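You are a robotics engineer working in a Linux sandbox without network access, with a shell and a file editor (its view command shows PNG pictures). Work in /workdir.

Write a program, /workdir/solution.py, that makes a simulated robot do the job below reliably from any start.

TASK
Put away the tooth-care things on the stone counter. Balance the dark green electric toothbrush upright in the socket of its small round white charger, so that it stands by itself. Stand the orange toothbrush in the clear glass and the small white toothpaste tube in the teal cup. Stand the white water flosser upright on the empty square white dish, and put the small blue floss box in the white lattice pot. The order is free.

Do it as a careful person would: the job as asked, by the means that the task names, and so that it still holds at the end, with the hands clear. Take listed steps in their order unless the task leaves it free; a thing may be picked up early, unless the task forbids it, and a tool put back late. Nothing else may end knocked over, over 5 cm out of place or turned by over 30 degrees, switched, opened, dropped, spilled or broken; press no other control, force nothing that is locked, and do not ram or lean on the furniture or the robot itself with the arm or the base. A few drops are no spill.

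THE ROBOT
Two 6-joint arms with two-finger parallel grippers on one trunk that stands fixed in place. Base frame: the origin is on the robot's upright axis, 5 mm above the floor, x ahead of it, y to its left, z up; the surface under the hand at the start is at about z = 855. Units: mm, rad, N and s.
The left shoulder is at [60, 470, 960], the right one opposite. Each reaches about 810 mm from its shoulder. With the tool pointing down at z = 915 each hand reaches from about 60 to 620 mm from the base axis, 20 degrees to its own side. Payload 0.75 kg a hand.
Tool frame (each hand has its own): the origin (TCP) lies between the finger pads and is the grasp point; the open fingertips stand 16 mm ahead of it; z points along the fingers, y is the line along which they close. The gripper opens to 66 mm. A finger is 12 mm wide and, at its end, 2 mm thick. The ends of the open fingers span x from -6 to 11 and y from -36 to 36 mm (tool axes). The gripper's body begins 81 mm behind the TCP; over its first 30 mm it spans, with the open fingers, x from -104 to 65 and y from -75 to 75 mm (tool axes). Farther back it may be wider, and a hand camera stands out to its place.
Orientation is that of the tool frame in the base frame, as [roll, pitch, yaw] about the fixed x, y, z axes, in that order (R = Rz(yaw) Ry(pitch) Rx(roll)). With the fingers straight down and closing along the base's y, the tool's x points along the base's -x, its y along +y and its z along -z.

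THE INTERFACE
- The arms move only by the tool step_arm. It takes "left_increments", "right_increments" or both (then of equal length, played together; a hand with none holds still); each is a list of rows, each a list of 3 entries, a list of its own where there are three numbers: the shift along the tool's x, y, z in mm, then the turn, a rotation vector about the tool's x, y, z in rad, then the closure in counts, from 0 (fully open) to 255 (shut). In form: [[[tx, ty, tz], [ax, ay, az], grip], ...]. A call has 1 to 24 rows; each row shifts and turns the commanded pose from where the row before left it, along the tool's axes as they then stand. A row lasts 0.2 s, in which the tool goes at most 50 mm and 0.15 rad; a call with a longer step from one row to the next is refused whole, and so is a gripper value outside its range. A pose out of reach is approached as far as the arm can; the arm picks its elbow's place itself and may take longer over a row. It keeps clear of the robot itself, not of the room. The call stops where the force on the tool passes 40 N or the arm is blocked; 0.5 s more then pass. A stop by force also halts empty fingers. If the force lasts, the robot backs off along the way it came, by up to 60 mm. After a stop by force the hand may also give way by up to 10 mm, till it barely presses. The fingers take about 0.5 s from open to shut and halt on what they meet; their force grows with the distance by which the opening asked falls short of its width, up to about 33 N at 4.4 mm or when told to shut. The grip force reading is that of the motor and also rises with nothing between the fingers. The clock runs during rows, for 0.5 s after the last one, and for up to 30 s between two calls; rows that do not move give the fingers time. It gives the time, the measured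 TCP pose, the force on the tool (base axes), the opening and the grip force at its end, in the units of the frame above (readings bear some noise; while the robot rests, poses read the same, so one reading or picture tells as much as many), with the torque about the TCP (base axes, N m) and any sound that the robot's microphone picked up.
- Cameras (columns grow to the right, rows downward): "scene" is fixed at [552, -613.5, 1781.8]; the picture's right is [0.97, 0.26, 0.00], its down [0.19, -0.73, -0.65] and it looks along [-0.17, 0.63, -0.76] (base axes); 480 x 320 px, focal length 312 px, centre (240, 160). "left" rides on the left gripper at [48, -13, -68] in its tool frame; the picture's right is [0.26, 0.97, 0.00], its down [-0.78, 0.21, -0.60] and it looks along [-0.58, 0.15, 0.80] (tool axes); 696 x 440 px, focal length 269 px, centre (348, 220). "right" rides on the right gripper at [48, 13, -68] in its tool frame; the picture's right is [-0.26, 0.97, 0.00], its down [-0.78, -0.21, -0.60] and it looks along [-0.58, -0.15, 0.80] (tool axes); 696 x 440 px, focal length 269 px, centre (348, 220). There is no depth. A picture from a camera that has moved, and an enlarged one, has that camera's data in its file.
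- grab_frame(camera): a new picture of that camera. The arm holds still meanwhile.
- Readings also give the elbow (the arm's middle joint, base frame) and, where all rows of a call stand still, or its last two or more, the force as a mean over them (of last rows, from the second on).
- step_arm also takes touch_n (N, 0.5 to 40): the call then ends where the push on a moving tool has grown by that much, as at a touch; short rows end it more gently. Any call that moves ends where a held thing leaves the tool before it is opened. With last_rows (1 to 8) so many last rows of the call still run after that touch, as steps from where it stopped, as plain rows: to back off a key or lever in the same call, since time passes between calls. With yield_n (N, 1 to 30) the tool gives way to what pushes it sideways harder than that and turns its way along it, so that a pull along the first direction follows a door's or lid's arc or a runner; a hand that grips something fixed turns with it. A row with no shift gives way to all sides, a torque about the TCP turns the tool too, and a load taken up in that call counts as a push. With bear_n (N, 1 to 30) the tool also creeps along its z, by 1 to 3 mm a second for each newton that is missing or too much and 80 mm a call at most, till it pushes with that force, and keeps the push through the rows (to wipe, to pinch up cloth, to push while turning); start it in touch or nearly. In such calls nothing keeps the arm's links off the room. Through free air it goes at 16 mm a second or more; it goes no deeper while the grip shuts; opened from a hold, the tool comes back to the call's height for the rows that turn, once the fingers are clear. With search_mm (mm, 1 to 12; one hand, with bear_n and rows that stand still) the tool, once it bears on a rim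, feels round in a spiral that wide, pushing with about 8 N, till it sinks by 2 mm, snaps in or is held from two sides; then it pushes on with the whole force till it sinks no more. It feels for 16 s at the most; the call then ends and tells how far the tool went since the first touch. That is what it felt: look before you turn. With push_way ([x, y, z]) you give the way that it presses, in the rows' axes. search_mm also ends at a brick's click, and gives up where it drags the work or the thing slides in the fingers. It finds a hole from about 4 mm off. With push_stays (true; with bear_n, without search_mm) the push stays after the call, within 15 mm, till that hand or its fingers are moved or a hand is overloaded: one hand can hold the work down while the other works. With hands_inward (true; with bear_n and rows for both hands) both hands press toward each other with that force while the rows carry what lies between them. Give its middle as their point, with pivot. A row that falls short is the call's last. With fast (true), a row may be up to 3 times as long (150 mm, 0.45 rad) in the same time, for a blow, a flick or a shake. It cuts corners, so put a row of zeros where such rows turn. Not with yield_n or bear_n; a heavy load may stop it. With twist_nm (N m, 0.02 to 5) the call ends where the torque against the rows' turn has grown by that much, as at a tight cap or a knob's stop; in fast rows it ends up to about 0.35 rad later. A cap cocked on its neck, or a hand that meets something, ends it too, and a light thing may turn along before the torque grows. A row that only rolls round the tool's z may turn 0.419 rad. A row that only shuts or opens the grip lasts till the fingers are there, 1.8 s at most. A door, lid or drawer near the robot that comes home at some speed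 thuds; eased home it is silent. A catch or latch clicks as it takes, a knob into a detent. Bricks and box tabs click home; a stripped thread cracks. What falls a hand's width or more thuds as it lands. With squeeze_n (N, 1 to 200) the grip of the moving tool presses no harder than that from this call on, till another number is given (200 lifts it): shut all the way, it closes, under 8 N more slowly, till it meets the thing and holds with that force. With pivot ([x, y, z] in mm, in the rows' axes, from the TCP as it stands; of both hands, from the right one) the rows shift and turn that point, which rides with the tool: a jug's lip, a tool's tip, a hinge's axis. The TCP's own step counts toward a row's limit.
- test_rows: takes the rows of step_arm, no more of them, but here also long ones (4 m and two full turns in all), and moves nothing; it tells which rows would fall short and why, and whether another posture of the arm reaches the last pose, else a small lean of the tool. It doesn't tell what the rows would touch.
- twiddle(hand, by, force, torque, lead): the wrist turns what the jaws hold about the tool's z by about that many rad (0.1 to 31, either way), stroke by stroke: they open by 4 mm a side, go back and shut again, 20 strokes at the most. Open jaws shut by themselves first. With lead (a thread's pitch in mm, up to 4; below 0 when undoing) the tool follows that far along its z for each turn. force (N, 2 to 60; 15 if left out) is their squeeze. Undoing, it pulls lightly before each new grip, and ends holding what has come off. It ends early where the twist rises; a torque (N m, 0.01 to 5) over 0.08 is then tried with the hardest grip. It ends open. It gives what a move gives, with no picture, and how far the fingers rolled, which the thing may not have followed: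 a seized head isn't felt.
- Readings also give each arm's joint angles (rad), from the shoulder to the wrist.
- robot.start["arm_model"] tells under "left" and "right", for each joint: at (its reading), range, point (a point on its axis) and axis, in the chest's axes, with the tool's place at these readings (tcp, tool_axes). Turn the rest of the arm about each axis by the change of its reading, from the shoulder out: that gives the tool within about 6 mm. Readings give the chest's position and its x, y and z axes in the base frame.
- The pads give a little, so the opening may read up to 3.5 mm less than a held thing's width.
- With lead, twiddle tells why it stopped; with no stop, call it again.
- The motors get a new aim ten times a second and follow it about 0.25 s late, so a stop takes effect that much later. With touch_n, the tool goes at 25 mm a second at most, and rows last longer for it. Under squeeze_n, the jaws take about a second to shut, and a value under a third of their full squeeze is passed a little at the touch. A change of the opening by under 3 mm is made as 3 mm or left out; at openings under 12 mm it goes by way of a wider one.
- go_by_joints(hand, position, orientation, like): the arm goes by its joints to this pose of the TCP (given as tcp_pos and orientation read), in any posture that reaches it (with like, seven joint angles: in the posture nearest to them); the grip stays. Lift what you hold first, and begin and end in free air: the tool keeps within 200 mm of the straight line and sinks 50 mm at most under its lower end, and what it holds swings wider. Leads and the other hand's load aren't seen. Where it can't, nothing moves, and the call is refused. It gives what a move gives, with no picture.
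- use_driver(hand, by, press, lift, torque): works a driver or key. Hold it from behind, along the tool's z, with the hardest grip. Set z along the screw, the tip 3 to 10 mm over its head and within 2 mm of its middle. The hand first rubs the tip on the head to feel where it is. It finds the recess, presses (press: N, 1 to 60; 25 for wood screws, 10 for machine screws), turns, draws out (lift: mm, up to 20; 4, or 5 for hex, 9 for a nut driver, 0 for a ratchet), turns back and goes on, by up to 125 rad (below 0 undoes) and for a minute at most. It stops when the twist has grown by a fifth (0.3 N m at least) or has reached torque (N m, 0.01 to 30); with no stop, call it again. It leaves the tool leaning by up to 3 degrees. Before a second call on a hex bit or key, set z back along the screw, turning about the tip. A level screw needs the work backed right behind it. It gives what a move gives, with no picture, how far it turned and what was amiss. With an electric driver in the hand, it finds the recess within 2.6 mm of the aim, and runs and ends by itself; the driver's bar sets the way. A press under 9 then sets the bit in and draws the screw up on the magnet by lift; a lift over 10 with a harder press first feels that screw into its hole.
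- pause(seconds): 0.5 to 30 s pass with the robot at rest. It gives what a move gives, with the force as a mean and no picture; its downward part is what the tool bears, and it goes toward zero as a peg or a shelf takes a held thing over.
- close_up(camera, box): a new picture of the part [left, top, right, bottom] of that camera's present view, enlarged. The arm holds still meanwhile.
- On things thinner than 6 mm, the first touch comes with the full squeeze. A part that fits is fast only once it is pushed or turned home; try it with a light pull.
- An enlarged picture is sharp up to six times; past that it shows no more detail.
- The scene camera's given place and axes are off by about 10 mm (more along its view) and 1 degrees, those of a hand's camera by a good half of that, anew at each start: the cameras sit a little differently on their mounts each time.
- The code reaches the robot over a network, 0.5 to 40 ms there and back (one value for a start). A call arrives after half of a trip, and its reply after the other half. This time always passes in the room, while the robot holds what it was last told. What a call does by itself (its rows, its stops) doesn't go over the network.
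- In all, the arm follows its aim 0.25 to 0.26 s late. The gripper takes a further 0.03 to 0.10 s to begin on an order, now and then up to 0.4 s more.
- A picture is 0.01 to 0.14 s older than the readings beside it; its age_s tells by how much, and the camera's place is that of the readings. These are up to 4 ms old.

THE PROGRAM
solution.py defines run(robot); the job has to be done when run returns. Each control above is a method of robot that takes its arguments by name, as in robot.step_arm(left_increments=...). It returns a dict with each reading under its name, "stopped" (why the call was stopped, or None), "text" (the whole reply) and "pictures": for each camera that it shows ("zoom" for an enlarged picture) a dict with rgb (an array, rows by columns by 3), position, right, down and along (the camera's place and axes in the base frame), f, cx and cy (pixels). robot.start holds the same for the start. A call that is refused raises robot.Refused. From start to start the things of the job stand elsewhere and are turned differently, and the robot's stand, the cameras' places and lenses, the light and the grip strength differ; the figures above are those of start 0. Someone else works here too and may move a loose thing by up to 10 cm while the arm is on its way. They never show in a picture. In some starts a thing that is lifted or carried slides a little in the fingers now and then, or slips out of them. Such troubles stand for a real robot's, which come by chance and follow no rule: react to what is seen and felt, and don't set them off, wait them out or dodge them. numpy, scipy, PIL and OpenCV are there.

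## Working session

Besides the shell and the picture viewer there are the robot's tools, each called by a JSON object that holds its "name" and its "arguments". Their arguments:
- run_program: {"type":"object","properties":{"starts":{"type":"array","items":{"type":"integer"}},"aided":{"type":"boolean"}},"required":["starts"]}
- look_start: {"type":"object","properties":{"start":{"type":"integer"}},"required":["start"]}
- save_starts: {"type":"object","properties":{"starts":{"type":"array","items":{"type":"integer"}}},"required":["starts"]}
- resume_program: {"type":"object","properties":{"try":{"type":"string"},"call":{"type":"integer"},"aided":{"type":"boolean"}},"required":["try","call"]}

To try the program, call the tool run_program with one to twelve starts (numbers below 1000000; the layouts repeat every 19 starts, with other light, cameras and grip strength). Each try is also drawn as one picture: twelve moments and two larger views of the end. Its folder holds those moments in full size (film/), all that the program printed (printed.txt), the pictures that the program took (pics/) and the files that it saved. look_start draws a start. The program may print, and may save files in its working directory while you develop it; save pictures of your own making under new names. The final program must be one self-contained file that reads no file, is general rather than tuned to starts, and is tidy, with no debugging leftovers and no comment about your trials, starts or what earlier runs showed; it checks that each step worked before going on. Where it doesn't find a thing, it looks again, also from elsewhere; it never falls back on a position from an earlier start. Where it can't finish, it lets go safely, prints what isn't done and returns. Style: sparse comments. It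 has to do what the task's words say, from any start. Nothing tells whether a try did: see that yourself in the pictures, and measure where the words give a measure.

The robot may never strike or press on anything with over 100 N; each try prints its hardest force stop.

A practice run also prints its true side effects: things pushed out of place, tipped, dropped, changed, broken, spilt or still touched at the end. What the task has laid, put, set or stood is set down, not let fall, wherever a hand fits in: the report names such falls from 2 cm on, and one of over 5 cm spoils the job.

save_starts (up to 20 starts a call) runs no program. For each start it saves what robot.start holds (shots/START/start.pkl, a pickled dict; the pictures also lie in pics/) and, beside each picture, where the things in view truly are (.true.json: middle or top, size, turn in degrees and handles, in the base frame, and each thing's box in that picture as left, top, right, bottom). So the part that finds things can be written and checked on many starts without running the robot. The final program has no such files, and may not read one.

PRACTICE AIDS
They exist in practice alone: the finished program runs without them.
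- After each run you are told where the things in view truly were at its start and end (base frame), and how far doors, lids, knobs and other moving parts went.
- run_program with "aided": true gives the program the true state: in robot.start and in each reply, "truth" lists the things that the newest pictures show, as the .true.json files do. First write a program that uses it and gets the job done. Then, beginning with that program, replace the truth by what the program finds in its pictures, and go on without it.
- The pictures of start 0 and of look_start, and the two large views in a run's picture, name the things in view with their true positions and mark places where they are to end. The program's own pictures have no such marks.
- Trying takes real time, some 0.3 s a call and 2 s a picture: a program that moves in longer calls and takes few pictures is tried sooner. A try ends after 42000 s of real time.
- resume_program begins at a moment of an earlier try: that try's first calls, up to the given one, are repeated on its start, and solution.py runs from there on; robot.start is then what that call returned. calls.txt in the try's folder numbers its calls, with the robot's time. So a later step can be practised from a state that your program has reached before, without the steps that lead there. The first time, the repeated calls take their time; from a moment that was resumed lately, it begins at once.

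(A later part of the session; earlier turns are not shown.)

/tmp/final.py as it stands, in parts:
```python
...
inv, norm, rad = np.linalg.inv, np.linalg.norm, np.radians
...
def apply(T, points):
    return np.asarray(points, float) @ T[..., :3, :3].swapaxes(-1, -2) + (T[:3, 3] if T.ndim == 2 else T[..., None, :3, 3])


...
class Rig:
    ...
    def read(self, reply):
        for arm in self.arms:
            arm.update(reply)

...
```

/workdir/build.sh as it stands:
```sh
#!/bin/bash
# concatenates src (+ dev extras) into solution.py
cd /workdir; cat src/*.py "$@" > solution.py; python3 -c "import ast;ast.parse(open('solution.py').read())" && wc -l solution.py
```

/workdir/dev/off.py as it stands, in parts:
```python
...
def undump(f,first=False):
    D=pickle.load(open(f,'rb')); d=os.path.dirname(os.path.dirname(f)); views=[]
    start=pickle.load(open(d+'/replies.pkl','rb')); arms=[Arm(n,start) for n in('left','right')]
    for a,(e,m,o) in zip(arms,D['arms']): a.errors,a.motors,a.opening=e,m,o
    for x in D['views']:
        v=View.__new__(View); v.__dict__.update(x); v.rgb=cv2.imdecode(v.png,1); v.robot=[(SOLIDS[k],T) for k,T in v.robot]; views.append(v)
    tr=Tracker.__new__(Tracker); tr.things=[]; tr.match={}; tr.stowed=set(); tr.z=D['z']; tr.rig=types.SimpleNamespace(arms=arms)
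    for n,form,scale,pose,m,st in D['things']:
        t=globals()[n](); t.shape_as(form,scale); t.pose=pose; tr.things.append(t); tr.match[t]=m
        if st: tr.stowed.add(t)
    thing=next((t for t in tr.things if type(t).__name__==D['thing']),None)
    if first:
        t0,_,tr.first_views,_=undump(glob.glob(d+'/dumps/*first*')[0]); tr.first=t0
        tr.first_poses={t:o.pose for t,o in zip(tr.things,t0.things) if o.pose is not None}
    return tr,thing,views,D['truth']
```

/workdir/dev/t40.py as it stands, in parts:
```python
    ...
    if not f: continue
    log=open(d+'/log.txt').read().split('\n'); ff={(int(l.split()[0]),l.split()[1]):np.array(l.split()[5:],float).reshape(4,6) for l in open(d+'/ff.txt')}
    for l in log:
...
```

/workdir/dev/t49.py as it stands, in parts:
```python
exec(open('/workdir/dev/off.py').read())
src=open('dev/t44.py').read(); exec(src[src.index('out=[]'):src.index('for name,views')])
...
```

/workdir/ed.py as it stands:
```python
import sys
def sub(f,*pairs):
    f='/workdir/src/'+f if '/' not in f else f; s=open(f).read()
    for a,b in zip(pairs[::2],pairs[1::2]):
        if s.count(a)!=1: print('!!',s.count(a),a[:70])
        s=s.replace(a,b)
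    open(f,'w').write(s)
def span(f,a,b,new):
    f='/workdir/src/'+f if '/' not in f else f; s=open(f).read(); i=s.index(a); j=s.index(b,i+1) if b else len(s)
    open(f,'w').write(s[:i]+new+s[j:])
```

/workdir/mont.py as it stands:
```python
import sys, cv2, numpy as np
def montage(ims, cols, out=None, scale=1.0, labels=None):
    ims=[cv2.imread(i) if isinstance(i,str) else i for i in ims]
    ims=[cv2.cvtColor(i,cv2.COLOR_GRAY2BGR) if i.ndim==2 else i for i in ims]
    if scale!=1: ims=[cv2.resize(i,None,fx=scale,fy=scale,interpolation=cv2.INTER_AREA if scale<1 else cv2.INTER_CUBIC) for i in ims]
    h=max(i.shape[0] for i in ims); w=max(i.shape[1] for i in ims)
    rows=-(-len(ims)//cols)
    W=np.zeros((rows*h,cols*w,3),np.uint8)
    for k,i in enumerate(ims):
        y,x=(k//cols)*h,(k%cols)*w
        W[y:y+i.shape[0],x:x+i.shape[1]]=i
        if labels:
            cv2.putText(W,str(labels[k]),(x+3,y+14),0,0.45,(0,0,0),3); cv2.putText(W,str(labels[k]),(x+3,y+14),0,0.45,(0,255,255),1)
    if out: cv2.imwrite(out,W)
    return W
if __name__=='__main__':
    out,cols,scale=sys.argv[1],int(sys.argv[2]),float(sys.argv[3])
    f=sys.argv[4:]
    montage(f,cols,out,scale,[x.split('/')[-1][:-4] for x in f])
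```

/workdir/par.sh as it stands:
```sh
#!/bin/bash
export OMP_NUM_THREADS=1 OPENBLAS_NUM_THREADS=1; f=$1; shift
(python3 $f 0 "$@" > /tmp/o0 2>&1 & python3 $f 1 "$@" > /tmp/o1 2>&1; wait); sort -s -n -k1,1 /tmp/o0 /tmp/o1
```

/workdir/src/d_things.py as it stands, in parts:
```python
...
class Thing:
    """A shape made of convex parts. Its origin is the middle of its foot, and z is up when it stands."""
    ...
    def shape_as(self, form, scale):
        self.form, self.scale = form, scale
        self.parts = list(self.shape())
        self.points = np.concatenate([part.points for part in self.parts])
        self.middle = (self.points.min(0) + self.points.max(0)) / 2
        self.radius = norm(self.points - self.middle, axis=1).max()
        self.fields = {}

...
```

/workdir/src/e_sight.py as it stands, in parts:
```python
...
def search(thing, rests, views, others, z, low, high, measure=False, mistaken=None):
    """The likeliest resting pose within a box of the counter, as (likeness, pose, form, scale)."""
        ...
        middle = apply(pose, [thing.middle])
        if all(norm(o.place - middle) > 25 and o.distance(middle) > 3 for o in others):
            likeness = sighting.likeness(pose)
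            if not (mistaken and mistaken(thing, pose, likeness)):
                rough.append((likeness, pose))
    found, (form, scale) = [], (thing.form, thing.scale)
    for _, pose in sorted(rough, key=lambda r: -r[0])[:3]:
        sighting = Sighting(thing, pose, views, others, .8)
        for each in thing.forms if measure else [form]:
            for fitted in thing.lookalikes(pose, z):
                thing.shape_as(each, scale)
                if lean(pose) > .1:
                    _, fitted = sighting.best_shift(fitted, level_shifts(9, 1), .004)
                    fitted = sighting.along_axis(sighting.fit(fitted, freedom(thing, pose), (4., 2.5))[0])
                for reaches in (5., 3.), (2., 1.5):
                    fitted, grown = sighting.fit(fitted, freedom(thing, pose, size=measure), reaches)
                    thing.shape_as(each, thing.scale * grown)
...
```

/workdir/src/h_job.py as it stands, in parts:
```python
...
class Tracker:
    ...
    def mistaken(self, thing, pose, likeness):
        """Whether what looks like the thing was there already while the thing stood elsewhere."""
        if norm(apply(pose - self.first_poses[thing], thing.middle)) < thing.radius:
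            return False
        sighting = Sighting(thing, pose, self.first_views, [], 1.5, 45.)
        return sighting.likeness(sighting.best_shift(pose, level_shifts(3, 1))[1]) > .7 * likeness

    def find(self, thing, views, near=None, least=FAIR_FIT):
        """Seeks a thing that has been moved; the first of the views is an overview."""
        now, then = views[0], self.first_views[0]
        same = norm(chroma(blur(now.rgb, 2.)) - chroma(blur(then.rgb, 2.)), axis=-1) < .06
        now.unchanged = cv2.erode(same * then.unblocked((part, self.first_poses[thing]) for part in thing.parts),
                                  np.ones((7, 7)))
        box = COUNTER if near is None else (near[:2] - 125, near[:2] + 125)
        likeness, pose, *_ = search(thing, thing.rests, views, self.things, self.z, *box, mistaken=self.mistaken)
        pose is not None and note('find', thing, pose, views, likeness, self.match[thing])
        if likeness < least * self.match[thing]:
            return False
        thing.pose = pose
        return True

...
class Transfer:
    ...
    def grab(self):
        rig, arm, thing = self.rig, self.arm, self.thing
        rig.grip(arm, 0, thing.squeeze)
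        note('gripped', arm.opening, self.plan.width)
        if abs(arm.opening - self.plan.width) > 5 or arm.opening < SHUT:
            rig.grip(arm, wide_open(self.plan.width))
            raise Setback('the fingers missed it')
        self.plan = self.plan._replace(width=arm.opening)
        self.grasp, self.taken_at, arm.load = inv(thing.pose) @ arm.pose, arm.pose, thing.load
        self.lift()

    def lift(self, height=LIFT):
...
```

```bash
cd /workdir && ls runs/*/dumps/*find* | wc -l; grep -n "find" dev/spy.py; cat > dev/t50.py <<'E'
exec(open('/workdir/dev/off.py').read())
for f in sorted(glob.glob('runs/*/dumps/*find*'))[int(sys.argv[1])::2]:
    d=os.path.dirname(os.path.dirname(f))
    if not glob.glob(d+'/dumps/*first*') or '239' in d: continue
    tr,t,views,truth=undump(f,True); n=str(int(os.path.basename(f)[:4]))
    old=[l for l in open(d+'/log.txt') if l.split()[0]==n and ' find ' in l and t.name in l]
    R=[]
    def note(tag,t,pose,views,*a): R.append((apply(pose,t.middle).round(),np.round(a,2)))
    ok=tr.find(t,views,t.place if len(views)<5 else None)
    print(f[5:].replace('/dumps/',' '),len(views),ok,*(R[0] if R else []),'| old',old[-1][old[-1].index('['):].split('moved')[0] if old else '',old[-1].split()[-2] if old else '',flush=True)
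E
time ./par.sh dev/t50.py
```

```text
75
72:before(Tracker,'find',lambda s,t,views,near=None,*a,**k: near is None and len(views)<8 and dump('find',s,t,views))
016_start70 0503_find_Flosser.pkl 7 True [ 589. -490.  890.] [0.78 0.77] | old [ 625.6 -440.   885.1]  89
017_start58 0177_find_Charger.pkl 7 True [695.  96. 876.] [0.63 0.74] | old [694.7  95.5 876. ]  None
018_start39 0115_find_ElectricBrush.pkl 7 True [692. -38. 881.] [0.82 0.84] | old [692.1 -37.5 880.6]  88
018_start39 0236_find_FlossBox.pkl 7 True [473. 341. 871.] [0.86 0.87] | old [473.2 341.3 870.5]  0
018_start39 0619_find_Flosser.pkl 7 False [574. -59. 888.] [0.23 0.76] | old [554.8 -88.8 898.6]  90
018_start43 0120_find_ElectricBrush.pkl 7 False | old  
018_start47 0106_find_Flosser.pkl 7 False [ 424. -164.  893.] [0.2  0.62] | old [ 734.8 -177.6  882.1]  0
018_start47 0182_find_Charger.pkl 7 True [594. -73. 868.] [0.64 0.79] | old [594.1 -72.6 868.2]  None
018_start47 0182_find_ElectricBrush.pkl 7 False [ 656. -393.  864.] [0.14 0.8 ] | old [ 411.9 -306.9  867.4]  9
018_start47 0182_find_OrangeBrush.pkl 7 False [ 589. -618.  856.] [0.05 0.74] | old [ 579.  -626.4  858.1]  6
018_start47 0277_find_Dish.pkl 7 True [ 446. -230.  858.] [0.7  0.95] | old [ 448.4 -227.7  856.5]  0
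018_start47 0277_find_OrangeBrush.pkl 7 False [ 589. -618.  856.] [0.05 0.74] | old [ 578.9 -626.4  858.7]  6
018_start47 0457_find_ElectricBrush.pkl 7 False [ 399. -273.  866.] [0.15 0.8 ] | old [519.  -91.5 877.1]  7
018_start47 0457_find_Flosser.pkl 7 True [ 444. -270.  882.] [0.61 0.62] | old [ 453.6 -278.5  881. ]  89
018_start47 0801_find_ElectricBrush.pkl 7 True [420. -74. 870.] [0.89 0.8 ] | old [419.8 -73.5 870. ]  91
018_start47 0801_find_OrangeBrush.pkl 7 False [ 580. -622.  859.] [0.05 0.74] | old [ 494.1 -595.3  859.4]  6
018_start47 1148_find_OrangeBrush.pkl 7 False [ 589. -618.  856.] [0.06 0.74] | old [ 579.5 -625.9  858.3]  6
018_start47 1229_find_OrangeBrush.pkl 7 False [ 575. -647.  861.] [0.06 0.74] | old [ 579.1 -626.6  857.9]  6
018_start47 1506_find_OrangeBrush.pkl 7 False [ 585. -617.  858.] [0.05 0.74] | old [ 578.8 -626.2  858.6]  6
018_start50 0324_find_Tube.pkl 7 True [455. -74. 875.] [0.83 0.74] | old [454.9 -74.5 875.4]  96
018_start50 1152_find_Flosser.pkl 7 True [ 647. -413.  904.] [0.64 0.67] | old [ 646.8 -413.2  903.5]  85
018_start39 0175_find_Tube.pkl 7 True [420. 224. 868.] [0.91 0.7 ] | old [419.6 224.2 868.2]  96
018_start39 0407_find_Flosser.pkl 7 False [580. -80. 887.] [0.2  0.76] | old [581.6 -63.2 892.6]  90
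018_start39 0806_find_Flosser.pkl 7 False [579. -79. 888.] [0.2  0.76] | old [581.9 -63.2 892.6]  90
018_start47 0106_find_ElectricBrush.pkl 7 False [ 749. -192.  866.] [0.04 0.8 ] | old [ 757.4 -233.7  867.4]  69
018_start47 0106_find_OrangeBrush.pkl 7 False [ 593. -644.  858.] [0.07 0.74] | old [ 555.7 -641.5  858.4]  6
018_start47 0182_find_Dish.pkl 7 False [ 450. -230.  857.] [0.47 0.95] | old [ 450.  -229.6  857.4]  0
018_start47 0182_find_Flosser.pkl 7 False [ 439. -268.  878.] [0.25 0.62] | old [ 461.9 -375.6  888.6]  89
018_start47 0182_find_Tube.pkl 7 True [434.  98. 861.] [0.9  0.74] | old [434.   97.8 860.6]  96
018_start47 0277_find_ElectricBrush.pkl 7 False [522. -99. 868.] [0.22 0.8 ] | old [500.6 -95.4 876.7]  3
018_start47 0457_find_Dish.pkl 7 True [ 447. -229.  857.] [0.75 0.95] | old [ 448.4 -224.3  857.1]  0
018_start47 0457_find_FlossBox.pkl 7 True [380. 164. 861.] [0.54 0.82] | old [379.8 164.4 861.4]  180
018_start47 0457_find_OrangeBrush.pkl 7 False [ 502. -564.  856.] [0.03 0.74] | old  
018_start47 0801_find_Flosser.pkl 7 True [ 455. -317.  885.] [0.77 0.62] | old [ 454.9 -317.4  884.9]  87
018_start47 1148_find_Charger.pkl 7 False [ 554. -615.  867.] [0.19 0.79] | old [ 554.  -614.8  866.9]  None
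018_start47 1229_find_Charger.pkl 7 False [ 554. -615.  867.] [0.19 0.79] | old [ 554.1 -614.9  866.9]  None
018_start47 1229_find_Tube.pkl 7 True [350. 140. 860.] [0.89 0.74] | old [349.6 140.  860.3]  96
018_start50 0131_find_ElectricBrush.pkl 7 True [ 489. -393.  977.] [0.81 0.82] | old [ 489.2 -393.1  976.7]  0
018_start50 0996_find_FlossBox.pkl 7 True [467. 274. 878.] [0.85 0.84] | old [466.7 273.6 877.7]  0
019_start191 0590_find_Charger.pkl 7 False [ 293. -162.  875.] [0.08 0.75] | old [ 293.1 -162.1  875. ]  0.08
019_start193 0541_find_Charger.pkl 7 False [424.  97. 874.] [0.05 0.77] | old [ 303.4 -159.2  874.5]  0.03
019_start195 0516_find_Charger.pkl 7 False [ 342. -336.  878.] [0.18 0.75] | old [742.1 -80.4 877.9]  0.20
019_start196 0534_find_OrangeBrush.pkl 7 True [424.  18. 863.] [0.46 0.6 ] | old [421.8  12.9 858.7]  0.50
019_start198 0544_find_Charger.pkl 7 False [526. -55. 873.] [0.15 0.75] | old [346.6 461.  873.3]  0.00
019_start190 0279_find_FlossBox.pkl 7 True [554. 449. 865.] [0.81 0.76] | old [554.3 449.5 865.5]  0.81
019_start192 0542_find_Charger.pkl 7 False [ 684. -179.  867.] [-0.    0.75] | old [ 650.6 -410.2  867.6]  0.26
019_start194 0568_find_Charger.pkl 7 False [ 765. -115.  876.] [0.03 0.8 ] | old [ 764.7 -115.1  875.6]  0.10
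019_start196 0534_find_Glass.pkl 7 False [ 661. -181.  905.] [0.09 0.57] | old [ 660.6 -180.7  904.8]  0.05
019_start196 0691_find_Glass.pkl 7 False [691.  65. 904.] [0.17 0.57] | old [690.7  64.7 904.2]  0.18
019_start199 0553_find_Charger.pkl 7 False [ 778. -639.  866.] [0.11 0.83] | old [ 542.1 -665.6  865.9]  0.30
020_start200 0620_find_Charger.pkl 7 False [ 741. -419.  882.] [0.21 0.72] | old [ 740.6 -419.3  882.3]  0.09
020_start205 0390_find_OrangeBrush.pkl 7 True [338. 231. 866.] [0.81 0.67] | old [338.4 230.9 866.3]  0.81
020_start207 0516_find_Charger.pkl 7 False [ 552. -116.  863.] [0.22 0.74] | old [ 552.1 -116.   863.3]  0.22
020_start201 0273_find_FlossBox.pkl 7 True [580. 286. 870.] [0.82 0.86] | old [579.7 285.9 869.5]  0.82
020_start206 0522_find_Charger.pkl 7 False [602. 569. 881.] [0.15 0.73] | old [ 641.4 -430.8  880.9]  0.26
020_start208 0557_find_Charger.pkl 7 False [562. 475. 877.] [0.13 0.8 ] | old [ 673.  -475.7  876.5]  0.20
021_start229 0584_find_Charger.pkl 7 False [705. 240. 874.] [0.06 0.73] | old [ 776.6 -443.   874.4]  0.29
021_start230 0296_find_FlossBox.pkl 7 True [389. 184. 864.] [0.9  0.73] | old [388.8 183.6 863.5]  0.90
021_start231 0550_find_Charger.pkl 7 False | old  
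021_start233 0513_find_Charger.pkl 7 False [ 753. -238.  878.] [0.04 0.72] | old [ 677.7 -266.1  877.5]  0.25
021_start235 0301_find_FlossBox.pkl 7 True [452. 399. 864.] [0.58 0.74] | old [452.3 398.5 864.4]  0.58
021_start230 0296_find_Charger.pkl 7 False [ 667. -656.  868.] [0.13 0.76] | old [388.1 184.7 868.5]  0.11
021_start230 0589_find_Charger.pkl 7 False [ 668. -658.  869.] [0.15 0.76] | old [ 674.8 -245.8  868.3]  0.11
021_start232 0563_find_Charger.pkl 7 False [339.  91. 876.] [0.05 0.8 ] | old [338.9  90.6 875.6]  0.11
021_start234 0551_find_Charger.pkl 7 False [309. 129. 868.] [0.01 0.76] | old [309.2 128.9 867.9]  0.00
021_start236 0532_find_Charger.pkl 7 False [ 316. -130.  873.] [0.11 0.77] | old [ 312.9 -279.7  872.7]  0.26
022_start1002 0485_find_Charger.pkl 7 False [ 734. -201.  877.] [0.11 0.71] | old [ 776.3 -451.6  877.1]  0.27
022_start240 0669_find_Charger.pkl 7 False [366.  81. 881.] [0.17 0.76] | old [366.3  81.1 880.6]  0.21
022_start244 0556_find_Charger.pkl 7 False [ 706. -513.  879.] [0.22 0.76] | old  
022_start246 0589_find_Charger.pkl 7 False [ 742. -152.  877.] [0.12 0.76] | old [ 741.5 -151.6  876.8]  0.13
022_start1004 0513_find_Charger.pkl 7 False [ 697. -560.  878.] [0.   0.74] | old  
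022_start242 0520_find_Charger.pkl 7 False [363.  90. 877.] [0.   0.74] | old [604.7 622.  877.1]  0.13
022_start245 0528_find_Charger.pkl 7 False [ 346. -331.  863.] [0.18 0.75] | old [ 345.9 -331.3  863.3]  0.18
real	2m15.597s
user	4m23.253s
sys	0m3.171s
```

```bash
cd /workdir && cat > /tmp/e.py <<'E'
from ed import *
sub('src/e_sight.py',"for each in thing.forms if measure else [form]:","for each in thing.forms:")
sub('src/h_job.py',"likeness, pose, *_ = search(thing, thing.rests, views, self.things, self.z, *box, mistaken=self.mistaken)",
"likeness, pose, *shape = search(thing, thing.rests, views, self.things, self.z, *box, mistaken=self.mistaken)",
"""            return False
        thing.pose = pose
        return True
""","""            return False
        thing.pose = pose
        thing.shape_as(*shape)
        return True
""",
"""        self.grasp, self.taken_at, arm.load = inv(thing.pose) @ arm.pose, arm.pose, thing.load
""","""        self.grasp, self.taken_at, arm.load = inv(thing.pose) @ arm.pose, arm.pose, thing.load
        thing.face_merit = Thing.face_merit  # should it slip, it may land on any face
""")
E
PYTHONPATH=. python3 /tmp/e.py; sed -i "s/if not glob.glob(d+'\/dumps\/\*first\*') or '239' in d: continue/if not glob.glob(d+'\/dumps\/*first*') or '239' in d or sys.argv[2] not in f: continue/" dev/t50.py; ./par.sh dev/t50.py FlossBox; rm -rf runs/022_start*/pics; ./build.sh dev/spy.py
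```

```text
018_start39 0236_find_FlossBox.pkl 7 True [473. 341. 871.] [0.86 0.87] | old [473.2 341.3 870.5]  0
018_start47 0457_find_FlossBox.pkl 7 True [379. 163. 862.] [0.58 0.82] | old [379.8 164.4 861.4]  180
018_start50 0996_find_FlossBox.pkl 7 True [467. 274. 878.] [0.85 0.84] | old [466.7 273.6 877.7]  0
019_start190 0279_find_FlossBox.pkl 7 True [554. 449. 865.] [0.81 0.76] | old [554.3 449.5 865.5]  0.81
020_start201 0273_find_FlossBox.pkl 7 True [580. 286. 870.] [0.82 0.86] | old [579.7 285.9 869.5]  0.82
021_start230 0296_find_FlossBox.pkl 7 True [389. 184. 864.] [0.9  0.73] | old [388.8 183.6 863.5]  0.90
021_start235 0301_find_FlossBox.pkl 7 True [452. 399. 864.] [0.58 0.74] | old [452.3 398.5 864.4]  0.58
2185 solution.py
```

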